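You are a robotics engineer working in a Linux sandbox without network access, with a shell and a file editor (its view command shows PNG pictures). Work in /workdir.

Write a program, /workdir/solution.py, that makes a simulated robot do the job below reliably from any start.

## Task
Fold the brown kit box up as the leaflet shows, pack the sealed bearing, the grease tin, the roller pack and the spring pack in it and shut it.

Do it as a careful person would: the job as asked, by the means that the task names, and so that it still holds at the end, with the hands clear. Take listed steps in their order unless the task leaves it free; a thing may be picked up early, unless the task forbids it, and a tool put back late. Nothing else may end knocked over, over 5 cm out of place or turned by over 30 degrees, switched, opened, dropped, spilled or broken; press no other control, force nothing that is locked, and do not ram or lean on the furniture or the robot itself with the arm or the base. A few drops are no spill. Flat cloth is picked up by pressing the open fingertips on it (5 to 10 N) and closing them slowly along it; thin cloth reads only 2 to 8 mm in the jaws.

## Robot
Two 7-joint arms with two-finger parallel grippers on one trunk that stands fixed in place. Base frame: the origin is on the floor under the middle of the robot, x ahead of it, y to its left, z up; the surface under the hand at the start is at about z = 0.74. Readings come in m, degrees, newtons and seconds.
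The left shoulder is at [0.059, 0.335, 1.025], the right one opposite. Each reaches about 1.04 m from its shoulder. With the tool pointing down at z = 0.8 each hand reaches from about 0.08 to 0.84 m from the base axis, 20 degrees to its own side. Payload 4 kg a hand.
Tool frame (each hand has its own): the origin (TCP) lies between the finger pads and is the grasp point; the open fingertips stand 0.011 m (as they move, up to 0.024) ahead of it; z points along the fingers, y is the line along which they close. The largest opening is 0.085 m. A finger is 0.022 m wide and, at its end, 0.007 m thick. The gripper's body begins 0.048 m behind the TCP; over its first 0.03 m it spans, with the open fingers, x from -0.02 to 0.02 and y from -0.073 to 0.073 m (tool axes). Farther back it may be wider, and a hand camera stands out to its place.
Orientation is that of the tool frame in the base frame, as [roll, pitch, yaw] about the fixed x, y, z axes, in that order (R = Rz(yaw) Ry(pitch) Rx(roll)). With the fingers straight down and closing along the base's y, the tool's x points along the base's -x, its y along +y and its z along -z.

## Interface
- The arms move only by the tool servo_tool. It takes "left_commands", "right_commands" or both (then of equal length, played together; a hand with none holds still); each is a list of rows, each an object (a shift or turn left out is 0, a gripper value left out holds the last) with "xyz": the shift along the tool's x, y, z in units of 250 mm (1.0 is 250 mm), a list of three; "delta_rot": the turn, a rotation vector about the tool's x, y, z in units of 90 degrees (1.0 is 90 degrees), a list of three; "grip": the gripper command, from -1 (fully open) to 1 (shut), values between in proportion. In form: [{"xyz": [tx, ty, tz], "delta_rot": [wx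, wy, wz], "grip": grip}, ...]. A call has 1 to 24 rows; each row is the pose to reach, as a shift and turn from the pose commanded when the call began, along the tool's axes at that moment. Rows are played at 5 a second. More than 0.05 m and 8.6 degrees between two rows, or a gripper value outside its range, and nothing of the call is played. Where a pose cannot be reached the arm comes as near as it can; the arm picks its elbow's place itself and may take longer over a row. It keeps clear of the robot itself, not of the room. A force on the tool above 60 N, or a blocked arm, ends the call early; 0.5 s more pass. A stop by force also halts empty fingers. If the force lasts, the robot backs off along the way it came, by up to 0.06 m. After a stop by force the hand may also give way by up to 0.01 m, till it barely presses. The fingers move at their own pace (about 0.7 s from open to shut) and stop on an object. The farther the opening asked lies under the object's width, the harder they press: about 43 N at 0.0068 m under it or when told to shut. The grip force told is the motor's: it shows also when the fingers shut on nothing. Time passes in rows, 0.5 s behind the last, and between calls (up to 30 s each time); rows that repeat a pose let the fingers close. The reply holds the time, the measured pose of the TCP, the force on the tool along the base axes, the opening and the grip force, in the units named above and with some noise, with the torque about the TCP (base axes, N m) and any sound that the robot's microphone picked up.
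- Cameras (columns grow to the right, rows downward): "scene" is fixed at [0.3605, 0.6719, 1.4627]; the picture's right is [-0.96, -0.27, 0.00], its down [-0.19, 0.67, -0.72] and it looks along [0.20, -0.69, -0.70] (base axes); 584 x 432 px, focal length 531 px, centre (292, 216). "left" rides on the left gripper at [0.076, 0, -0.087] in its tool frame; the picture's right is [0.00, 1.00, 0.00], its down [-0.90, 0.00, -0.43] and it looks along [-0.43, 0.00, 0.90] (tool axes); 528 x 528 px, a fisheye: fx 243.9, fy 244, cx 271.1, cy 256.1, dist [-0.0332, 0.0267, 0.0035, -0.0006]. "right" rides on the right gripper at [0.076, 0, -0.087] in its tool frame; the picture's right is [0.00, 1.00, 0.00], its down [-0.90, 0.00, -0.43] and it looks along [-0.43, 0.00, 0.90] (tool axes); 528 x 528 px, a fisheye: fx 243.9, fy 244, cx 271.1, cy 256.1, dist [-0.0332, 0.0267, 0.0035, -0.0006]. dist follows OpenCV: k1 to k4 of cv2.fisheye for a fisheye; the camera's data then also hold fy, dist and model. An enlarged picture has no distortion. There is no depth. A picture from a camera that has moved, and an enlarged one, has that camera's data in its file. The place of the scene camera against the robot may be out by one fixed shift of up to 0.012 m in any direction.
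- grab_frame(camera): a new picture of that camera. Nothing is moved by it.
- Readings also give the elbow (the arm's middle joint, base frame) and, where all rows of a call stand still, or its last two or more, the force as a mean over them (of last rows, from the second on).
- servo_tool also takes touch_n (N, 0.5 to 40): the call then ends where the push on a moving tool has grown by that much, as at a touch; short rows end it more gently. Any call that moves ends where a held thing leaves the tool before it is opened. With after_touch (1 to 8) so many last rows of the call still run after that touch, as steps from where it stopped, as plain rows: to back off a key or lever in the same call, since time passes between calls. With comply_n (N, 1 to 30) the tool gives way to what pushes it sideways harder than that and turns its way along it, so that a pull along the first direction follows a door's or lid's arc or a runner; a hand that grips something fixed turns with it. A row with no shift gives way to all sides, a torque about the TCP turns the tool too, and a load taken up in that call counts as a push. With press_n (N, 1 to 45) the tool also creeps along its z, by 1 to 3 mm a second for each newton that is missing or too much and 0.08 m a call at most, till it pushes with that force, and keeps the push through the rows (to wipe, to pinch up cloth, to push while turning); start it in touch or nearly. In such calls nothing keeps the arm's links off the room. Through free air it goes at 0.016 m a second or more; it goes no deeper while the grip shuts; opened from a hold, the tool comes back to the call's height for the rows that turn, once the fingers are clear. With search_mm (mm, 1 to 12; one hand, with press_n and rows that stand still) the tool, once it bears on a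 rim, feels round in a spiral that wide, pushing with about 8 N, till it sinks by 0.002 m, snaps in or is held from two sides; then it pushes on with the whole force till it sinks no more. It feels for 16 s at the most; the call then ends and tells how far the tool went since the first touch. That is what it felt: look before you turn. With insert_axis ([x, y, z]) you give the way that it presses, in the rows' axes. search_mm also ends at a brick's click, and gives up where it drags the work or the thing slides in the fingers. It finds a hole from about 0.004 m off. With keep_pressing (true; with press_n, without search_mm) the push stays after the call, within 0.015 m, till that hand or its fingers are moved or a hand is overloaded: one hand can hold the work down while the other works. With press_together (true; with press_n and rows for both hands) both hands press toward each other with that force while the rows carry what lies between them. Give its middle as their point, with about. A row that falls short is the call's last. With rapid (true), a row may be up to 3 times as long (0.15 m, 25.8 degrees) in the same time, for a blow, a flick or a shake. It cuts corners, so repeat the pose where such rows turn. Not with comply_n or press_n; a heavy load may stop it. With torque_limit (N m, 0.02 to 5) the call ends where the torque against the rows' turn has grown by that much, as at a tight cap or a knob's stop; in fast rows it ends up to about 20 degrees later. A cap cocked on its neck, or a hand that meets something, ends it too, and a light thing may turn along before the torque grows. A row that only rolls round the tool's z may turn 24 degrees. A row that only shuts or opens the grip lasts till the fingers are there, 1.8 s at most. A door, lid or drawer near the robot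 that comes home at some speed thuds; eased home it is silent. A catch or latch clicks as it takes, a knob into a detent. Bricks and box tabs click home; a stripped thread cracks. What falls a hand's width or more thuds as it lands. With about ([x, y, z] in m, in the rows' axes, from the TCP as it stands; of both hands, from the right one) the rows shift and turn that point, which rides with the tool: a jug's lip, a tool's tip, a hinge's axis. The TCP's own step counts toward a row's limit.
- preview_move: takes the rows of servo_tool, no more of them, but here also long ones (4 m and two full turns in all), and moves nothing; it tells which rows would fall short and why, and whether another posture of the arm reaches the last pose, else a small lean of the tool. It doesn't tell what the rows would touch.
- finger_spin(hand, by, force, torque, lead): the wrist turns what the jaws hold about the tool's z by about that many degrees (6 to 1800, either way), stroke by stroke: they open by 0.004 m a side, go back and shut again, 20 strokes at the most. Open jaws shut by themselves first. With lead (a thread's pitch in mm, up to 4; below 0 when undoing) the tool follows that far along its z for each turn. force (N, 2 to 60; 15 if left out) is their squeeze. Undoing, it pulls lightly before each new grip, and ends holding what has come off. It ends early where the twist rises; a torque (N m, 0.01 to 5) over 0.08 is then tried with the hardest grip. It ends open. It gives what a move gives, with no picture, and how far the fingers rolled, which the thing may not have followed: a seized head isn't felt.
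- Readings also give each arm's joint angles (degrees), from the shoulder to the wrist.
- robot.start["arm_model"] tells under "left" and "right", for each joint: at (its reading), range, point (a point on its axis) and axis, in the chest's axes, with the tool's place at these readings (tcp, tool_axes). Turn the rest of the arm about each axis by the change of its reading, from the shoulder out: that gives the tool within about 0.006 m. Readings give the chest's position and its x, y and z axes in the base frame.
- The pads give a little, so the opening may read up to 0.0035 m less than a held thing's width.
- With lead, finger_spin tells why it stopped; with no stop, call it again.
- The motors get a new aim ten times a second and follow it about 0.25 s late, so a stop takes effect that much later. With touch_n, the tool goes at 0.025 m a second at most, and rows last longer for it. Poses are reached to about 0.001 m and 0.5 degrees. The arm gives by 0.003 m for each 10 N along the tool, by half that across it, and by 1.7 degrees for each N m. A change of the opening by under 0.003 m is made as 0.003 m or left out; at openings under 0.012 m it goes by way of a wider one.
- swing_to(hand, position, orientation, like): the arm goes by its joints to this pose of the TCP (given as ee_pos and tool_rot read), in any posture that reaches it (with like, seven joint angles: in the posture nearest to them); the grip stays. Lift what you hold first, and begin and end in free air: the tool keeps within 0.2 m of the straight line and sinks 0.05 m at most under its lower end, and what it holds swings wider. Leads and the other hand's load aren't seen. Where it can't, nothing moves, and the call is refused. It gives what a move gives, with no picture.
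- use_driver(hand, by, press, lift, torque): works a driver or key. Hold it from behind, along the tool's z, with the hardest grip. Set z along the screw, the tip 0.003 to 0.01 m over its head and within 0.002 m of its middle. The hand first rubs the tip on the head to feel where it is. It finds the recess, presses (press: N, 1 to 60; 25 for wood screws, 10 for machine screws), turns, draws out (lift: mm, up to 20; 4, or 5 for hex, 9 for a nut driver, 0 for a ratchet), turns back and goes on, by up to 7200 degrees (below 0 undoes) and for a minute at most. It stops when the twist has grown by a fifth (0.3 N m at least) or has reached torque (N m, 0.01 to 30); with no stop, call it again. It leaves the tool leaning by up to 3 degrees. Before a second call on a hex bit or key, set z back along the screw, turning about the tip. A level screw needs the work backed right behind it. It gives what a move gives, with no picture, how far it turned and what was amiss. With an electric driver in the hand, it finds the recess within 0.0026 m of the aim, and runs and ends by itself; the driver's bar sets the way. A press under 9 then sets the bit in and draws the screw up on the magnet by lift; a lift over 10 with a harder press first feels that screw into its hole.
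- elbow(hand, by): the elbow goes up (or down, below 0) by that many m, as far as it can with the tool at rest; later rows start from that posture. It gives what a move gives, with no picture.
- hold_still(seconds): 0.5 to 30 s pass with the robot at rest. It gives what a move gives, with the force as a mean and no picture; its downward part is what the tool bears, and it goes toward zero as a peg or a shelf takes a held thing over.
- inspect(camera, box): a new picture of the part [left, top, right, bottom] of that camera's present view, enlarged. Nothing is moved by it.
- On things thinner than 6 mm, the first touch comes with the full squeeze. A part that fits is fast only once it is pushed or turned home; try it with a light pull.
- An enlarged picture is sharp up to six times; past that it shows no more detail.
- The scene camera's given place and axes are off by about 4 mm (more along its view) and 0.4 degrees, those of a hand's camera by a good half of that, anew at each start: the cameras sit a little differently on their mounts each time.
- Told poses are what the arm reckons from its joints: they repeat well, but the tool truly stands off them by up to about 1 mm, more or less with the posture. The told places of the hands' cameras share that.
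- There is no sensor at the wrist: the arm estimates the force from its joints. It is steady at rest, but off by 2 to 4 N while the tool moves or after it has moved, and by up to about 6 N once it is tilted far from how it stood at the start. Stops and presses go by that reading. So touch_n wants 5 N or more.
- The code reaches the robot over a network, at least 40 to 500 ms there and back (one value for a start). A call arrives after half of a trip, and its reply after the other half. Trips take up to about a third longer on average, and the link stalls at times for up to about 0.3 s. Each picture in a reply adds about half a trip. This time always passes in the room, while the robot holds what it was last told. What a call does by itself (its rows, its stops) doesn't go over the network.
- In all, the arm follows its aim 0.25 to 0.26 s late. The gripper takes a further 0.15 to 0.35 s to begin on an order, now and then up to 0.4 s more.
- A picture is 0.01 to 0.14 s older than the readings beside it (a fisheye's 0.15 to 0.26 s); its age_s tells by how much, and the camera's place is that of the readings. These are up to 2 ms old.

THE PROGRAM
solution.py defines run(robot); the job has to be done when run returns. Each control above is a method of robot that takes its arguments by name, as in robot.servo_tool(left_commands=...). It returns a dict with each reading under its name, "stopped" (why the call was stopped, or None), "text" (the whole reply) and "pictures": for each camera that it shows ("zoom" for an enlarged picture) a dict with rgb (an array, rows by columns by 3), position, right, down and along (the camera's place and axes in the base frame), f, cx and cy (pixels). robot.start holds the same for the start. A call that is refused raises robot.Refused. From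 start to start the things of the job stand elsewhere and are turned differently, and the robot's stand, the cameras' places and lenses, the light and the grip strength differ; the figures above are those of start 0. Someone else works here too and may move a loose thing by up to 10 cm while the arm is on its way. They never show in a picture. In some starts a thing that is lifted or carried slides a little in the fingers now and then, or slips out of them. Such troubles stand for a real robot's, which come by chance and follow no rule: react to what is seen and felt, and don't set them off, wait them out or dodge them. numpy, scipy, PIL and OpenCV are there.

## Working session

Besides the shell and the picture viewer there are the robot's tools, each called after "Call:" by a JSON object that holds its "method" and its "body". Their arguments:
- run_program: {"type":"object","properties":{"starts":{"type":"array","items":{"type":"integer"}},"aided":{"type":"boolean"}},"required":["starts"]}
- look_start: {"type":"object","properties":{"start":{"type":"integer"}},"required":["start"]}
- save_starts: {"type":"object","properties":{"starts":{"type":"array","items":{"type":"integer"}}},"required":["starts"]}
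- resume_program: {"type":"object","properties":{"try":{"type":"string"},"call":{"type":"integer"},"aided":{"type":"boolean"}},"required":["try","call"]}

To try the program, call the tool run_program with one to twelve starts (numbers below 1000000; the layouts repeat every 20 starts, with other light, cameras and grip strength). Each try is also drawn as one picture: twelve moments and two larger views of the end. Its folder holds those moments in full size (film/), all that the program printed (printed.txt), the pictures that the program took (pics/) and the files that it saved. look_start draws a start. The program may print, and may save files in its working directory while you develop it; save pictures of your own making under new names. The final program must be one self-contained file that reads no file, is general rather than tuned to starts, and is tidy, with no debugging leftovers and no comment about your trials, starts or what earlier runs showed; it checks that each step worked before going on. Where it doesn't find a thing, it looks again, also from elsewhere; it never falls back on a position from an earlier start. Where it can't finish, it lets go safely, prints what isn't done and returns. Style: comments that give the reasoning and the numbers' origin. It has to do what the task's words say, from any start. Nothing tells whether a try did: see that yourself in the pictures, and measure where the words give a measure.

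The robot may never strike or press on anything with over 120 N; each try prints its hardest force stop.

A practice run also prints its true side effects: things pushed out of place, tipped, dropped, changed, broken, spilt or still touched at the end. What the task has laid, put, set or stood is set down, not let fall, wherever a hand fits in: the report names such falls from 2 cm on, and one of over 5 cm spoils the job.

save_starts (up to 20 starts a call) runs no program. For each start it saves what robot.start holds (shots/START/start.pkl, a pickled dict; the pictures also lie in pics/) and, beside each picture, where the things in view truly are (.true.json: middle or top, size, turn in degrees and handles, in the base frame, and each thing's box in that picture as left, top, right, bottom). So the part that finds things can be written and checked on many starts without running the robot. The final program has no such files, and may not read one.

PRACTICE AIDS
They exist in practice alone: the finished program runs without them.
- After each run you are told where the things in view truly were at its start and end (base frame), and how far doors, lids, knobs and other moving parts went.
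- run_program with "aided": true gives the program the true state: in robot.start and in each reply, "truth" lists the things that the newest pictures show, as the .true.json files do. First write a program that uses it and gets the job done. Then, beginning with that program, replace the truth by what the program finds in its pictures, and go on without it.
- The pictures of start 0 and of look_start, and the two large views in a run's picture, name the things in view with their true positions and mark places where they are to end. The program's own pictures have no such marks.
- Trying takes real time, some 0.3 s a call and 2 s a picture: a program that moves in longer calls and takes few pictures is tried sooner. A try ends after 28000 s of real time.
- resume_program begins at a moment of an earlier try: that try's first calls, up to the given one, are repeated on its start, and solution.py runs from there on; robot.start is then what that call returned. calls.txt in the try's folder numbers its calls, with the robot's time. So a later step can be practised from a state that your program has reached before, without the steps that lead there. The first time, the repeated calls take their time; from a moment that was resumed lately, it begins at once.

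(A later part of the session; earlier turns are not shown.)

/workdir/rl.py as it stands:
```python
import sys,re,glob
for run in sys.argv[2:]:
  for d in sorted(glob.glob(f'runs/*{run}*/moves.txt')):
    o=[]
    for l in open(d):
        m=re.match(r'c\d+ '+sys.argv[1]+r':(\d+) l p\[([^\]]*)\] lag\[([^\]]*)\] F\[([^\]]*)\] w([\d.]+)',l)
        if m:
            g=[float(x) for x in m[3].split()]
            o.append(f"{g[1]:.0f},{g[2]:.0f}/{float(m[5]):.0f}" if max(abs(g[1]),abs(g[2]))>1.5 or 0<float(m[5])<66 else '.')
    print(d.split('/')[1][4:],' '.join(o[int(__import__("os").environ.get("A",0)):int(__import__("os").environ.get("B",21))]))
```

```bash
cd /workdir; sed -n 22,180p p3_bench.py; python3 rl.py roll_front 072_ | cut -c1-170; A=21 B=24 python3 rl.py roll_front 072_
```

```text
    def to_zero(m):
        return np.minimum(cv2.distanceTransform(m.astype(np.uint8), cv2.DIST_L2, 5), 200)
    return (to_zero(~mask) - to_zero(mask)) * CELL


def look_up(top_view, points):
    cell = np.rint((points[..., :2] - CORNER) / CELL).astype(int)
    return top_view[cell[..., 0].clip(0, GRID.shape[0] - 1), cell[..., 1].clip(0, GRID.shape[1] - 1)]


def top_view(pictures, layer):
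    """The cells for which layer(picture) holds in any of the pictures."""
    return np.any([p.at(layer(p), p.project(GRID)) > 0.5 for p in pictures], 0)


def covered(outlines):
    """The cells under the given closed outlines."""
    mask = np.zeros(GRID.shape[:2], np.uint8)
    for outline in outlines:
        cv2.fillPoly(mask, [np.rint((outline[:, 1::-1] - CORNER[::-1]) / CELL).astype(np.int32)], 1)
    return mask > 0


def blobs(mask):
    count, labels = cv2.connectedComponents(mask.astype(np.uint8))
    return [GRID[labels == i][:, :2] for i in range(1, count)]


def find_blank(pictures):
    """The flat blank: the largest patch of card, lid toward either end of its long axis."""
    patches = blobs(opened(top_view(pictures, lambda p: p.card), 40))
    near_bench = distance_from(opened(top_view(pictures, lambda p: p.bench), 30)) < 60
    if not patches:
        return None
    patch = max(patches, key=lambda cells: look_up(near_bench, cells).sum())
    axis = np.linalg.eigh(np.cov(patch.T))[1][:, 1]
    guesses = []
    for v in (axis, -axis):
        x, y = patch.mean(0) + 60 * v   # the floor's middle lies 60 mm before the blank's
        guess = dict(dict.fromkeys(CREASES, 0.0), x=x, y=y, yaw=np.degrees(np.arctan2(-v[0], v[1])))
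        guesses.append(climb(lambda b: overlap(b, pictures), guess, dict(x=16, y=16, yaw=4), 3))
    return max(guesses, key=lambda b: overlap(b, pictures))


# The bearing (52 x 18) and the tin (49 x 20) are handled alike, and so are the two packs.
Kind = namedtuple("Kind", "name outline height width radius")
ROUND = Kind("round part", 25.3 * np.column_stack([cos(np.arange(0, 360, 20)), sin(np.arange(0, 360, 20))]), 19, 50, 26)
PACK = Kind("pack", np.array([(28, 18), (-28, 18), (-28, -18), (28, -18)], float), 22, 36, 33)
Part = namedtuple("Part", "kind x y yaw")


def part_points(part, z):
    return Frame(*part[1:]).world(with_z(part.kind.outline, z))


def on_box(picture, box):
    """The pixels that show card where the box is expected."""
    return picture.card & (cv2.dilate(picture.silhouette(faces(box)), np.ones((5, 5))) > 0)


class PartFinder:
    """Finds parts on the bench or in the box.  For each picture it keeps a layer that holds 1 for
    a foreign thing, -1 for bench or box and 0 where nothing can be told."""

    def __init__(self, pictures, box, outline):
        self.pictures, self.outline, self.layers, self.parts = pictures, outline, [], []
        raised = [face for face in faces(box) if face[:, 2].max() > 15]
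        for picture in pictures:
            # The orange pack is redder than card, but for a thin line where it blurs into its label.
            bare = picture.bench | (on_box(picture, box) & (picture.red < 0.43))
            bare = cv2.morphologyEx(bare.astype(np.uint8), cv2.MORPH_OPEN, np.ones((3, 3))) > 0
            layer = np.where(bare, -1, 1) * picture.silhouette([outline])
            if raised:                  # card that stands up may hide a part
                layer[bare & (picture.silhouette(raised) > 0)] = 0
            self.layers.append((layer * picture.open_view).astype(np.float32))

    def windows(self, part, scale=1.0):
        """For each picture, the layer round the part, and a mask: 2 on its top, 1 on its sides."""
        frame, outline = Frame(*part[1:]), part.kind.outline * scale
        corners = frame.world(np.vstack([with_z(outline, part.kind.height), with_z(outline, 0)]))
        for picture, layer in zip(self.pictures, self.layers):
            pixels = np.rint(picture.project(corners) * 8).astype(np.int32)
            left, top = np.maximum(pixels.min(0) // 8, 0)
            right, bottom = np.maximum(pixels.max(0) // 8 + 2, 0)
            window, pixels = layer[top:bottom, left:right], pixels - (8 * left, 8 * top)
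            if window.size:
                mask = cv2.fillConvexPoly(np.zeros(window.shape, np.uint8), cv2.convexHull(pixels), 1, shift=3)
                yield window, cv2.fillConvexPoly(mask, pixels[:len(outline)], 2, shift=3)

    def score(self, part):
        # Polished sides mirror the bench, so a side that looks bare does not count against.
        return sum(window[mask == 2].sum() + (window[mask == 1] > 0).sum() for window, mask in self.windows(part))

    def fit(self, guess):
        steps = dict(x=4, y=4, **({"yaw": 12} if guess.kind is PACK else {}))
        return Part(**climb(lambda trial: self.score(Part(**trial)), guess._asdict(), steps, 4))

    def fills(self, part):
        """Whether something covers the part's top, but for the bearing's bore."""
        top = np.concatenate([[]] + [window[mask == 2] for window, mask in self.windows(part)])
        return top.sum() > max(100, 0.55 * abs(top).sum(), 0.3 * len(top))

    def stands_alone(self, part):
        own, more = (np.concatenate([[]] + [window[mask > 0] for window, mask in self.windows(part, scale)]) > 0
                     for scale in (1, 1.5))
        return more.sum() - own.sum() < 0.4 * (len(more) - len(own))

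    def accept(self, part):
        """Notes the part and takes it out of the layers, where it would hide its neighbours' shape."""
        self.parts.append(part)
        for window, mask in self.windows(part, 1.08):
            window[(mask > 0) & (window > 0)] = 0

    def confirm(self, expected):
        """Accepts the parts that still lie where they are expected."""
        for guess in expected:
            part = self.fit(guess)
            if apart(part, guess) < 8 and self.fills(part):
                self.accept(part)
        return self.parts

    def search(self):
        """Adds all other parts.  Their tops are about 20 mm high, so at that height they show
        in the same place from every side; leads are too thin to fill 36 mm."""
        votes = np.array([p.at(layer, p.project(GRID + 20 * Z)) for p, layer in zip(self.pictures, self.layers)])
        solid = (votes.max(0) > 0.5) & (votes.min(0) > -0.5)
        filled = cv2.filter2D(solid.astype(np.float32), -1, disc(36) / disc(36).sum())
        for cells in blobs((filled > 0.6) & covered([self.outline])):
            # Parts that lie close together make one blob, so they are taken off it one by one.
            while 0 < len(cells) * CELL ** 2 < 12000:
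                spot = cells[np.argmax(look_up(cv2.blur(filled, (5, 5)), cells))]
                guesses = [Part(ROUND, *spot, 0)] + [Part(PACK, *spot, yaw) for yaw in range(0, 180, 45)]
                part = max(map(self.fit, guesses), key=self.score)
                if self.fills(part) and self.stands_alone(part) and all(apart(part, other) > 30 for other in self.parts):
                    self.accept(part)
                cells = cells[np.linalg.norm(cells - spot, axis=1) > 42]
        return self.parts


class Bench:
    """A top view of the bench: where it ends, and how far each cell is from what stands on it."""

    def __init__(self, pictures, box, expected):
        bare = opened(top_view(pictures, lambda p: p.bench), 8)
        hull = cv2.convexHull(np.argwhere(opened(bare, 30)).astype(np.int32))[:, 0]
        self.outline = with_z(rim(hull * CELL + CORNER, 20.0)[0], 0)
        self.inside = -distance_from(covered([self.outline]))
        taken = (self.inside > 0) & ~bare & ~top_view(pictures, lambda p: on_box(p, box))
        taken &= distance_from(covered(faces(box))) > 10
        # Whatever is broad may be tall, like the leaflet; leads and the like lie flat.
        self.clear_of_tall = distance_from(opened(taken, 80))
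        finder = PartFinder(pictures, box, self.outline)
        finder.confirm(expected)
        found = [part for part in finder.search() if look_up(self.clear_of_tall, np.array(part[1:3])) > 0]
        # The kit has two of each kind; anything else of their size lies farther off.
        found.sort(key=lambda part: np.hypot(part.x - box["x"], part.y - box["y"]))
        self.parts = [part for kind in (PACK, ROUND) for part in [p for p in found if p.kind is kind][:2]]
        taken &= (self.inside > 8) & (distance_from(covered([part_points(part, 0) for part in self.parts])) > 18)
        self.clear = np.minimum(distance_from(taken), self.clear_of_tall)
start23 . . -4,5/0 . . 1,0/66 2,-0/58 1,-0/52 0,-0/42 -2,5/40 -4,12/38 -9,17/35 -4,5/67 -0,0/58 . . . . . 1,1/66 1,1/54
start54 . . -4,5/0 . . 1,0/65 1,0/57 1,-0/53 -0,0/58 0,-0/58 . . -4,4/0 . . 1,1/65 1,1/55 1,0/47 0,0/43 -0,-0/38 2,-0/34
start72 . . -4,6/0 . . 0,-0/65 1,-0/58 -0,0/53 -0,0/58 -0,-0/58 . . -5,4/0 . . 1,0/65 1,1/54 0,0/48 0,1/42 1,1/37 0,1/33
start89 . . -3,4/0 . . 1,0/65 1,-0/58 1,-1/53 -0,0/58 -0,-0/58 . . -8,12/0 . . 1,0/65 1,-0/54 1,0/48 1,0/43 1,0/37 -0,1/33
start23 0,0/48 1,1/43 0,1/36
start54 2,1/26 1,0/19 -2,2/18
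start72 1,1/24 0,2/18 -3,4/18
start89 1,1/26 1,2/19 -2,2/17
```

```bash
cd /workdir; ls; wc -l p*.py dev.py
```

```text
__pycache__
close_e1.py
col.py
dev.py
dry.py
dry2.py
e1.py
ed.py
ev.sh
hm.py
lay.py
lg.sh
lib.py
lid.py
lk.py
mk.sh
mkres.py
mont.py
old
p1_core.py
p2_see.py
p3_bench.py
p4_plan.py
p5_job.py
p6_steps.py
pics
qq.py
rc.py
rect.py
rl.py
runs
shots
solution.py
start0
t_cal.py
t_col.py
t_ik.py
t_map.py
t_parts.py
t_plan.py
t_survey.py
t_zoom.py
tab.py
tab2.py
top.py
topv.py
tr.sh
tray.py
true_poses.json
views
zc.py
  213 p1_core.py
  281 p2_see.py
  180 p3_bench.py
  205 p4_plan.py
  314 p5_job.py
  407 p6_steps.py
   86 dev.py
 1686 total
```

```bash
cd /workdir; cat p3_bench.py
```

```text
# ------------------------------------------------------------------ the bench and the parts

CELL = 4.0                              # of the top view, which covers all that the arms reach
CORNER = np.array([100.0, -700.0])
GRID = np.dstack([*(np.mgrid[:225, :350] * CELL + CORNER[:, None, None]), np.zeros((225, 350))])


def disc(diameter):
    n = int(diameter / CELL) // 2 * 2 + 1
    return cv2.getStructuringElement(cv2.MORPH_ELLIPSE, (n, n))


def opened(mask, diameter):
    """What is left of a top view without its parts narrower than diameter."""
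    return cv2.morphologyEx(mask.astype(np.uint8), cv2.MORPH_OPEN, disc(diameter)) > 0


def distance_from(mask):
    """Each cell's distance from a region of the top view, negative inside it."""
    def to_zero(m):
        return np.minimum(cv2.distanceTransform(m.astype(np.uint8), cv2.DIST_L2, 5), 200)
    return (to_zero(~mask) - to_zero(mask)) * CELL


def look_up(top_view, points):
    cell = np.rint((points[..., :2] - CORNER) / CELL).astype(int)
    return top_view[cell[..., 0].clip(0, GRID.shape[0] - 1), cell[..., 1].clip(0, GRID.shape[1] - 1)]


def top_view(pictures, layer):
    """The cells for which layer(picture) holds in any of the pictures."""
    return np.any([p.at(layer(p), p.project(GRID)) > 0.5 for p in pictures], 0)


def covered(outlines):
    """The cells under the given closed outlines."""
    mask = np.zeros(GRID.shape[:2], np.uint8)
    for outline in outlines:
        cv2.fillPoly(mask, [np.rint((outline[:, 1::-1] - CORNER[::-1]) / CELL).astype(np.int32)], 1)
    return mask > 0


def blobs(mask):
    count, labels = cv2.connectedComponents(mask.astype(np.uint8))
    return [GRID[labels == i][:, :2] for i in range(1, count)]


def find_blank(pictures):
    """The flat blank: the largest patch of card, lid toward either end of its long axis."""
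    patches = blobs(opened(top_view(pictures, lambda p: p.card), 40))
    near_bench = distance_from(opened(top_view(pictures, lambda p: p.bench), 30)) < 60
    if not patches:
        return None
    patch = max(patches, key=lambda cells: look_up(near_bench, cells).sum())
    axis = np.linalg.eigh(np.cov(patch.T))[1][:, 1]
    guesses = []
    for v in (axis, -axis):
        x, y = patch.mean(0) + 60 * v   # the floor's middle lies 60 mm before the blank's
        guess = dict(dict.fromkeys(CREASES, 0.0), x=x, y=y, yaw=np.degrees(np.arctan2(-v[0], v[1])))
        guesses.append(climb(lambda b: overlap(b, pictures), guess, dict(x=16, y=16, yaw=4), 3))
    return max(guesses, key=lambda b: overlap(b, pictures))


# The bearing (52 x 18) and the tin (49 x 20) are handled alike, and so are the two packs.
Kind = namedtuple("Kind", "name outline height width radius")
ROUND = Kind("round part", 25.3 * np.column_stack([cos(np.arange(0, 360, 20)), sin(np.arange(0, 360, 20))]), 19, 50, 26)
PACK = Kind("pack", np.array([(28, 18), (-28, 18), (-28, -18), (28, -18)], float), 22, 36, 33)
Part = namedtuple("Part", "kind x y yaw")


def part_points(part, z):
    return Frame(*part[1:]).world(with_z(part.kind.outline, z))


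def on_box(picture, box):
    """The pixels that show card where the box is expected."""
    return picture.card & (cv2.dilate(picture.silhouette(faces(box)), np.ones((5, 5))) > 0)


class PartFinder:
    """Finds parts on the bench or in the box.  For each picture it keeps a layer that holds 1 for
    a foreign thing, -1 for bench or box and 0 where nothing can be told."""

    def __init__(self, pictures, box, outline):
        self.pictures, self.outline, self.layers, self.parts = pictures, outline, [], []
        raised = [face for face in faces(box) if face[:, 2].max() > 15]
        for picture in pictures:
            # The orange pack is redder than card, but for a thin line where it blurs into its label.
            bare = picture.bench | (on_box(picture, box) & (picture.red < 0.43))
            bare = cv2.morphologyEx(bare.astype(np.uint8), cv2.MORPH_OPEN, np.ones((3, 3))) > 0
            layer = np.where(bare, -1, 1) * picture.silhouette([outline])
            if raised:                  # card that stands up may hide a part
                layer[bare & (picture.silhouette(raised) > 0)] = 0
            self.layers.append((layer * picture.open_view).astype(np.float32))

    def windows(self, part, scale=1.0):
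        """For each picture, the layer round the part, and a mask: 2 on its top, 1 on its sides."""
        frame, outline = Frame(*part[1:]), part.kind.outline * scale
        corners = frame.world(np.vstack([with_z(outline, part.kind.height), with_z(outline, 0)]))
        for picture, layer in zip(self.pictures, self.layers):
            pixels = np.rint(picture.project(corners) * 8).astype(np.int32)
            left, top = np.maximum(pixels.min(0) // 8, 0)
            right, bottom = np.maximum(pixels.max(0) // 8 + 2, 0)
            window, pixels = layer[top:bottom, left:right], pixels - (8 * left, 8 * top)
            if window.size:
                mask = cv2.fillConvexPoly(np.zeros(window.shape, np.uint8), cv2.convexHull(pixels), 1, shift=3)
                yield window, cv2.fillConvexPoly(mask, pixels[:len(outline)], 2, shift=3)

    def score(self, part):
        # Polished sides mirror the bench, so a side that looks bare does not count against.
        return sum(window[mask == 2].sum() + (window[mask == 1] > 0).sum() for window, mask in self.windows(part))

    def fit(self, guess):
        steps = dict(x=4, y=4, **({"yaw": 12} if guess.kind is PACK else {}))
        return Part(**climb(lambda trial: self.score(Part(**trial)), guess._asdict(), steps, 4))

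    def fills(self, part):
        """Whether something covers the part's top, but for the bearing's bore."""
        top = np.concatenate([[]] + [window[mask == 2] for window, mask in self.windows(part)])
        return top.sum() > max(100, 0.55 * abs(top).sum(), 0.3 * len(top))

    def stands_alone(self, part):
        own, more = (np.concatenate([[]] + [window[mask > 0] for window, mask in self.windows(part, scale)]) > 0
                     for scale in (1, 1.5))
        return more.sum() - own.sum() < 0.4 * (len(more) - len(own))

    def accept(self, part):
        """Notes the part and takes it out of the layers, where it would hide its neighbours' shape."""
        self.parts.append(part)
        for window, mask in self.windows(part, 1.08):
            window[(mask > 0) & (window > 0)] = 0

    def confirm(self, expected):
        """Accepts the parts that still lie where they are expected."""
        for guess in expected:
            part = self.fit(guess)
            if apart(part, guess) < 8 and self.fills(part):
                self.accept(part)
        return self.parts

    def search(self):
        """Adds all other parts.  Their tops are about 20 mm high, so at that height they show
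        in the same place from every side; leads are too thin to fill 36 mm."""
        votes = np.array([p.at(layer, p.project(GRID + 20 * Z)) for p, layer in zip(self.pictures, self.layers)])
        solid = (votes.max(0) > 0.5) & (votes.min(0) > -0.5)
        filled = cv2.filter2D(solid.astype(np.float32), -1, disc(36) / disc(36).sum())
        for cells in blobs((filled > 0.6) & covered([self.outline])):
            # Parts that lie close together make one blob, so they are taken off it one by one.
            while 0 < len(cells) * CELL ** 2 < 12000:
                spot = cells[np.argmax(look_up(cv2.blur(filled, (5, 5)), cells))]
                guesses = [Part(ROUND, *spot, 0)] + [Part(PACK, *spot, yaw) for yaw in range(0, 180, 45)]
                part = max(map(self.fit, guesses), key=self.score)
                if self.fills(part) and self.stands_alone(part) and all(apart(part, other) > 30 for other in self.parts):
                    self.accept(part)
                cells = cells[np.linalg.norm(cells - spot, axis=1) > 42]
        return self.parts


class Bench:
    """A top view of the bench: where it ends, and how far each cell is from what stands on it."""

    def __init__(self, pictures, box, expected):
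        bare = opened(top_view(pictures, lambda p: p.bench), 8)
        hull = cv2.convexHull(np.argwhere(opened(bare, 30)).astype(np.int32))[:, 0]
        self.outline = with_z(rim(hull * CELL + CORNER, 20.0)[0], 0)
        self.inside = -distance_from(covered([self.outline]))
        taken = (self.inside > 0) & ~bare & ~top_view(pictures, lambda p: on_box(p, box))
        taken &= distance_from(covered(faces(box))) > 10
        # Whatever is broad may be tall, like the leaflet; leads and the like lie flat.
        self.clear_of_tall = distance_from(opened(taken, 80))
        finder = PartFinder(pictures, box, self.outline)
        finder.confirm(expected)
        found = [part for part in finder.search() if look_up(self.clear_of_tall, np.array(part[1:3])) > 0]
        # The kit has two of each kind; anything else of their size lies farther off.
        found.sort(key=lambda part: np.hypot(part.x - box["x"], part.y - box["y"]))
        self.parts = [part for kind in (PACK, ROUND) for part in [p for p in found if p.kind is kind][:2]]
        taken &= (self.inside > 8) & (distance_from(covered([part_points(part, 0) for part in self.parts])) > 18)
        self.clear = np.minimum(distance_from(taken), self.clear_of_tall)
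```

```bash
cd /workdir; cat p5_job.py
```

```text
# ------------------------------------------------------------------ the job

def mirrored(x, y, z, azimuth=0.0, lean=0.0):
    """Poses of the two open hands at mirrored places over the bench."""
    return {hand: Pose(np.array([x, s * y, z], float), down(s * azimuth, lean), OPEN) for hand, s in zip(HANDS, (1, -1))}


# Places to look from.  A camera looks 25 degrees back toward its fingers, which hide what lies
# beyond them, so it is turned to the side to see the ground in front of the robot.
VIEWS = [(480, 240, 270), (400, 170, 270, 90, 10), (380, 330, 250, 90, 12), (540, 380, 280, 0, -10), (540, 130, 320, 0, -25)]


class Worker:
    """Looking, holding and carrying: what the steps of the job have in common."""

    def __init__(self, robot):
        self.robot, self.arms = robot, Arms(robot)
        self.mounts = {hand: np.zeros(6) for hand in HANDS}
        self.box = self.bench = self.place = None
        self.stages = []                # the needs of the stages that are still to come
        self.parts = []                 # where they were last seen or put
        self.loaded = None              # the hand that carries a part

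    @property
    def frame(self):
        return Frame(self.box["x"], self.box["y"], self.box["yaw"])

    def move(self, **how):
        return self.arms.move(self.frame, **how)

    def pose(self, hand):
        return self.frame.local(self.arms.aim[hand])

    def reachable(self, hand, pose):
        return self.frame.local(within_reach(hand, self.frame.world(pose)))

    def jaws(self, hand, w):
        """Sets the jaws, waits for them (up to 1.1 s in all) and returns their reading."""
        self.arms.move(WORLD, **{hand: [self.arms.aim[hand]._replace(w=w)]}, settle=4)
        return self.arms.measured(hand).w

    def lower(self, hand, *path):
        """Goes where there should be room, gently enough to stop if there is none."""
        if not self.move(**{hand: path}, touch=10):
            raise Missed

    def free_height(self):
        """Where fingertips pass over all of the box."""
        return max(110.0, box_height(self.box) + 35)

    def travel(self, frame, settle=2, **poses):
        """A move through free air, which need not end just at its aim."""
        with suppress(Missed):
            self.arms.move(WORLD, settle=settle,
                           **{hand: [within_reach(hand, frame.world(pose))] for hand, pose in poses.items()})

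    def rise(self, height):
        poses = {hand: shifted(aim, (height - fingertips(aim)[2]) * Z)
                 for hand, aim in self.arms.aim.items() if fingertips(aim)[2] < height - 1}
        if poses:
            self.travel(WORLD, 0, **poses)

    def straighten(self):
        """Takes the posture that serves the whole job: elbows up, and the wrists' roll mid-way."""
        for hand, pose in mirrored(*VIEWS[0]).items():
            roll = -13 * np.sign(pose.p[1])
            self.arms.swing(hand, pose, [roll, 18, 0, 95, 0, 67, roll])

    def hands_off(self):
        """Lifts the hands over the box, and unwinds the arms if an elbow has wandered far round."""
        self.rise(self.free_height() if self.box else 200)
        if any(abs(self.arms.reply[hand + "_joint angles"][2]) > 90 for hand in HANDS):
            self.travel(WORLD, **mirrored(*VIEWS[0]))
            self.straighten()

    # ---- looking

    def read(self, reply, hand):
        """The hand's picture in a list, which is empty if it cannot be read."""
        try:
            return [Picture(reply["pictures"][hand], self.mounts[hand])]
        except Unreadable:
            return []

    def pictures(self, hand):
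        if np.linalg.norm(self.arms.lag(hand)) > 2:     # in free air, so the aim was not reached
            self.arms.take_reading_as_aim(hand)
        return self.read(self.robot.grab_frame(camera=hand), hand)

    def stand_aside(self, hand):
        self.travel(WORLD, 0, **{hand: mirrored(450, 380, 270)[hand]})

    def view_from(self, frame, **poses):
        """Pictures from these poses.  Where one camera is dazzled, the other stands in for it."""
        self.travel(frame, **poses)
        pictures = {hand: self.pictures(hand) for hand in HANDS}
        for hand, other in (HANDS, HANDS[::-1]):
            if pictures[hand] and not pictures[other]:
                self.stand_aside(other)
                pose = frame.world(poses[other])
                self.travel(WORLD, **{hand: shifted(pose, (np.clip(pose.p[1], -130, 130) - pose.p[1]) * Y)})
                pictures[other] = self.pictures(hand)
                self.travel(frame, 0, **{hand: poses[hand]})
                break
        return pictures["left"] + pictures["right"]

    def views(self):
        """Ever more pictures of the whole bench."""
        self.hands_off()
        pictures = []
        for place in VIEWS:
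            pictures = pictures + self.view_from(WORLD, **mirrored(*place))
            if len(pictures) >= 4:
                yield pictures

    def find_box(self):
        """Finds the flat blank, whose known outline then tells how the cameras sit on their mounts."""
        self.straighten()
        for pictures in self.views():
            box = find_blank(pictures)
            if box:
                for place in ((480, 130, 200, 90), (490, 135, 180)):
                    pictures = pictures + self.view_from(WORLD, **mirrored(*place))
                pictures += self.read(self.robot.start, "left") + self.read(self.robot.start, "right")
                box, support = refine(box, pictures, mounts=list(self.mounts.values()))
                if support > 500 and misfit(box, pictures) < 0.03:
                    self.box = box
                    return
        raise Trouble("the kit box was not found")

    def survey(self):
        """Finds the box, the four parts and all else on the bench anew."""
        box = None
        for pictures in self.views():
            box = track(self.box, pictures)
            if box:
                self.box, self.bench = box, Bench(pictures, box, self.parts)
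                if len(self.bench.parts) == 4:
                    break
        if not box or not self.bench.parts:
            raise Trouble("the box and its parts were not found again")
        self.parts = self.bench.parts

    def look(self, *moved):
        """Takes the hands off and finds the box, and the angles of the creases that were worked."""
        self.hands_off()
        # Seen from one place, a panel's edge lies in the same line at two angles; hence the offset.
        height = max(175, box_height(self.box) + 125)
        pictures = self.view_from(self.frame, left=tip((-30, 120, height), down(), OPEN),
                                  right=tip((-130, -150, height), down(0, -15), OPEN))
        box = pictures and track(self.box, pictures, moved)
        if not box:
            box = next(filter(None, (track(self.box, pictures, moved) for pictures in self.views())), None)
        if not box:
            raise Trouble("the box is not as expected")
        self.box = box

    def attempt(self, step, *how):
        try:
            step(*how)
        except Missed:
            self.let_go()

    def insist(self, undone, step, done, creases=(), tries=4):
        """Repeats a step until what is seen and felt afterwards shows that it is done."""
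        for _ in range(tries):
            if self.stages and self.off_place() > 35:
                self.arrange()
            if done():
                return
            self.attempt(step)
            self.look(*creases)
        if not done():
            raise Trouble(undone)

    # ---- holding

    def press(self, hand, spot, axes, force):
        """Holds the card down with a shut finger, so that the finger feels force (box axes)."""
        # The finger's end measures 22 by 14 mm; when it leans, a corner touches first.
        height = CARD + 11 * abs(axes[2, 0]) + 7 * abs(axes[2, 1])
        self.move(**{hand: [tip((*spot, 100), axes), tip((*spot, 65), axes)]})
        self.lower(hand, tip((*spot, height + 6), axes))
        self.jaws(hand, SHUT)
        tare = self.arms.force(hand)
        self.move(**{hand: [tip((*spot, height - force[2] / 4), axes)]}, step=5, settle=2)
        # A stretched arm is half as stiff as a bent one, so the push is set by feel.
        for _ in range(8):
            excess = self.frame.R.T @ (self.arms.force(hand) - tare) - force
            if abs(excess).max() < 2.5:
                return
            self.move(**{hand: [shifted(self.pose(hand), np.clip(excess / 1.8, -6, 6))]}, step=5, settle=2)
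        if excess[2] < -force[2] / 3:
            raise Missed

    def let_go(self):
        """Sets down what is carried, and opens jaws that hold something."""
        if self.loaded:
            aim = self.arms.aim[self.loaded]
            self.arms.move(WORLD, **{self.loaded: [shifted(aim, (15 - aim.p[2]) * Z)]}, touch=7)
            self.loaded = None
        for hand in HANDS:
            w = self.arms.measured(hand).w
            if w > self.arms.aim[hand].w + 1.5:
                self.jaws(hand, min(w + 14, OPEN))

    # ---- carrying

    def carry(self, part, target, floor=0.0):
        """Takes a part to the frame target.  False if it was not there or slipped on the way."""
        height = max(150, self.free_height())
        self.rise(height)
        hand, grip, axes = best_grip(self.bench, self.box, part)
        self.stand_aside("right" if hand == "left" else "left")
        open_w, shut_w = part.kind.width + 16, part.kind.width - 10
        # Leaning jaws have a corner that is lower than their middle.
        low = GRIP_HEIGHT + abs(axes[2, :2]) @ (8, open_w / 2)

        def at(frame, height, w=shut_w):
            return within_reach(hand, frame.world(tip((0, 0, height), axes, w)))

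        def go(*path, **how):
            return self.arms.move(WORLD, **{hand: path}, **how)

        def way(start, end, height, w=shut_w):
            # By shares, as the hand may have to turn the long way round.
            return [at(start.toward(end, share), height, w) for share in (0.25, 0.5, 0.75, 1)]

        def holding():
            return self.arms.measured(hand).w > shut_w + 3

        def set_down(frame, ground):
            """Returns how much too high the part was stopped."""
            go(at(frame, ground + low - 2), touch=7, carrying=True)
            return self.arms.measured(hand).p[2] - at(frame, ground + low).p[2]

        aim = self.arms.aim[hand]
        go(*way(Frame(*aim.p[:2], np.degrees(np.arctan2(aim.R[1, 0], aim.R[0, 0]))), grip, height, open_w), settle=2)
        for picture in self.pictures(hand):     # someone may have moved it meanwhile
            if picture.at(picture.bench, picture.project(part_points(part, part.kind.height / 2)[None])).mean() > 0.8:
                return False
            for seen in PartFinder([picture], self.box, self.bench.outline).confirm([part]):
                grip = Frame(seen.x, seen.y, grip.yaw + seen.yaw - part.yaw)
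        base = CARD * (abs(self.frame.local((part.x, part.y, 0))).max() < 80)
        go(at(grip, height, open_w), at(grip, 60 if base else 45, open_w))
        if not go(at(grip, base + low, open_w), touch=8) or abs(self.jaws(hand, shut_w) - part.kind.width) > 5:
            self.jaws(hand, open_w)
            return False
        self.loaded = hand
        height = carrying_height(self.box, part, axes, grip, target) + low - GRIP_HEIGHT
        kept = go(at(grip, height), *way(grip, target, height), step=22, carrying=True) and holding()
        if kept and set_down(target, floor) > 14 and holding():
            # It has come down on something as high as a part, so it goes back.
            kept = False
            if go(at(target, height), *way(target, grip, height), step=22, carrying=True):
                set_down(grip, base)
        self.loaded = None
        self.jaws(hand, part.kind.width + 9)
        if kept:
            self.parts = [Part(part.kind, *target) if other is part else other for other in self.parts]
        return kept

    # ---- making room

    def off_place(self):
        """How far the box lies from where it should; a degree moves its ends by 4 mm."""
        now = self.frame
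        return apart(now, self.place) + 4 * abs(now.yaw - self.place.yaw)

    def drag(self):
        """Slides the box to its place by its near side."""
        def grip(z, w=50):
            return tip((-81.5, 0, z), down(90), w)

        start = self.frame
        self.move(left=[grip(120), grip(65)], right=[tip((-60, -290, 200), down(), OPEN)])
        self.lower("left", grip(20))
        self.move(left=[grip(20, 8)], step=5, settle=1)
        if not 1 < self.jaws("left", SHUT) < 7:
            raise Missed
        held = {hand: self.pose(hand) for hand in HANDS}    # the right hand keeps its distance
        self.arms.move(WORLD, step=12, step_turn=3, settle=2, **{
            hand: [start.toward(self.place, share).world(pose) for share in np.linspace(0.1, 1, 10)]
            for hand, pose in held.items()})
        self.box.update(self.place._asdict())
        self.jaws("left", 50)

    def arrange(self):
        """Moves parts out of the way, and then the box to where the hands have room and reach.
        Flat, it offers no hold, so its near side has to be folded where it lies."""
        handle = self.box["near side"] > 55
        for _ in range(10):
            self.survey()
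            self.place = best_place(self.bench, self.frame, self.stages)
            ground = ground_needed(self.frame, self.place, self.stages)
            if not handle:
                self.place = self.frame
                ground = np.vstack([ground, self.frame.world(patch((-165, -129), (-16, 16)))])
            blocking = in_the_way(self.bench.parts, ground)
            if blocking:
                part = blocking[0]
                hand, grip, _ = best_grip(self.bench, self.box, part)
                spot = parking_spot(self.bench, part, hand, np.vstack([ground, *faces(self.box)]))
                self.attempt(self.carry, part, Frame(spot[0], spot[1], grip.yaw))
                continue
            self.look()
            if self.off_place() > 12:
                self.attempt(self.drag)
                self.look()
            if self.off_place() <= 12:
                return
        raise Trouble("no room was found to work on the box")
```

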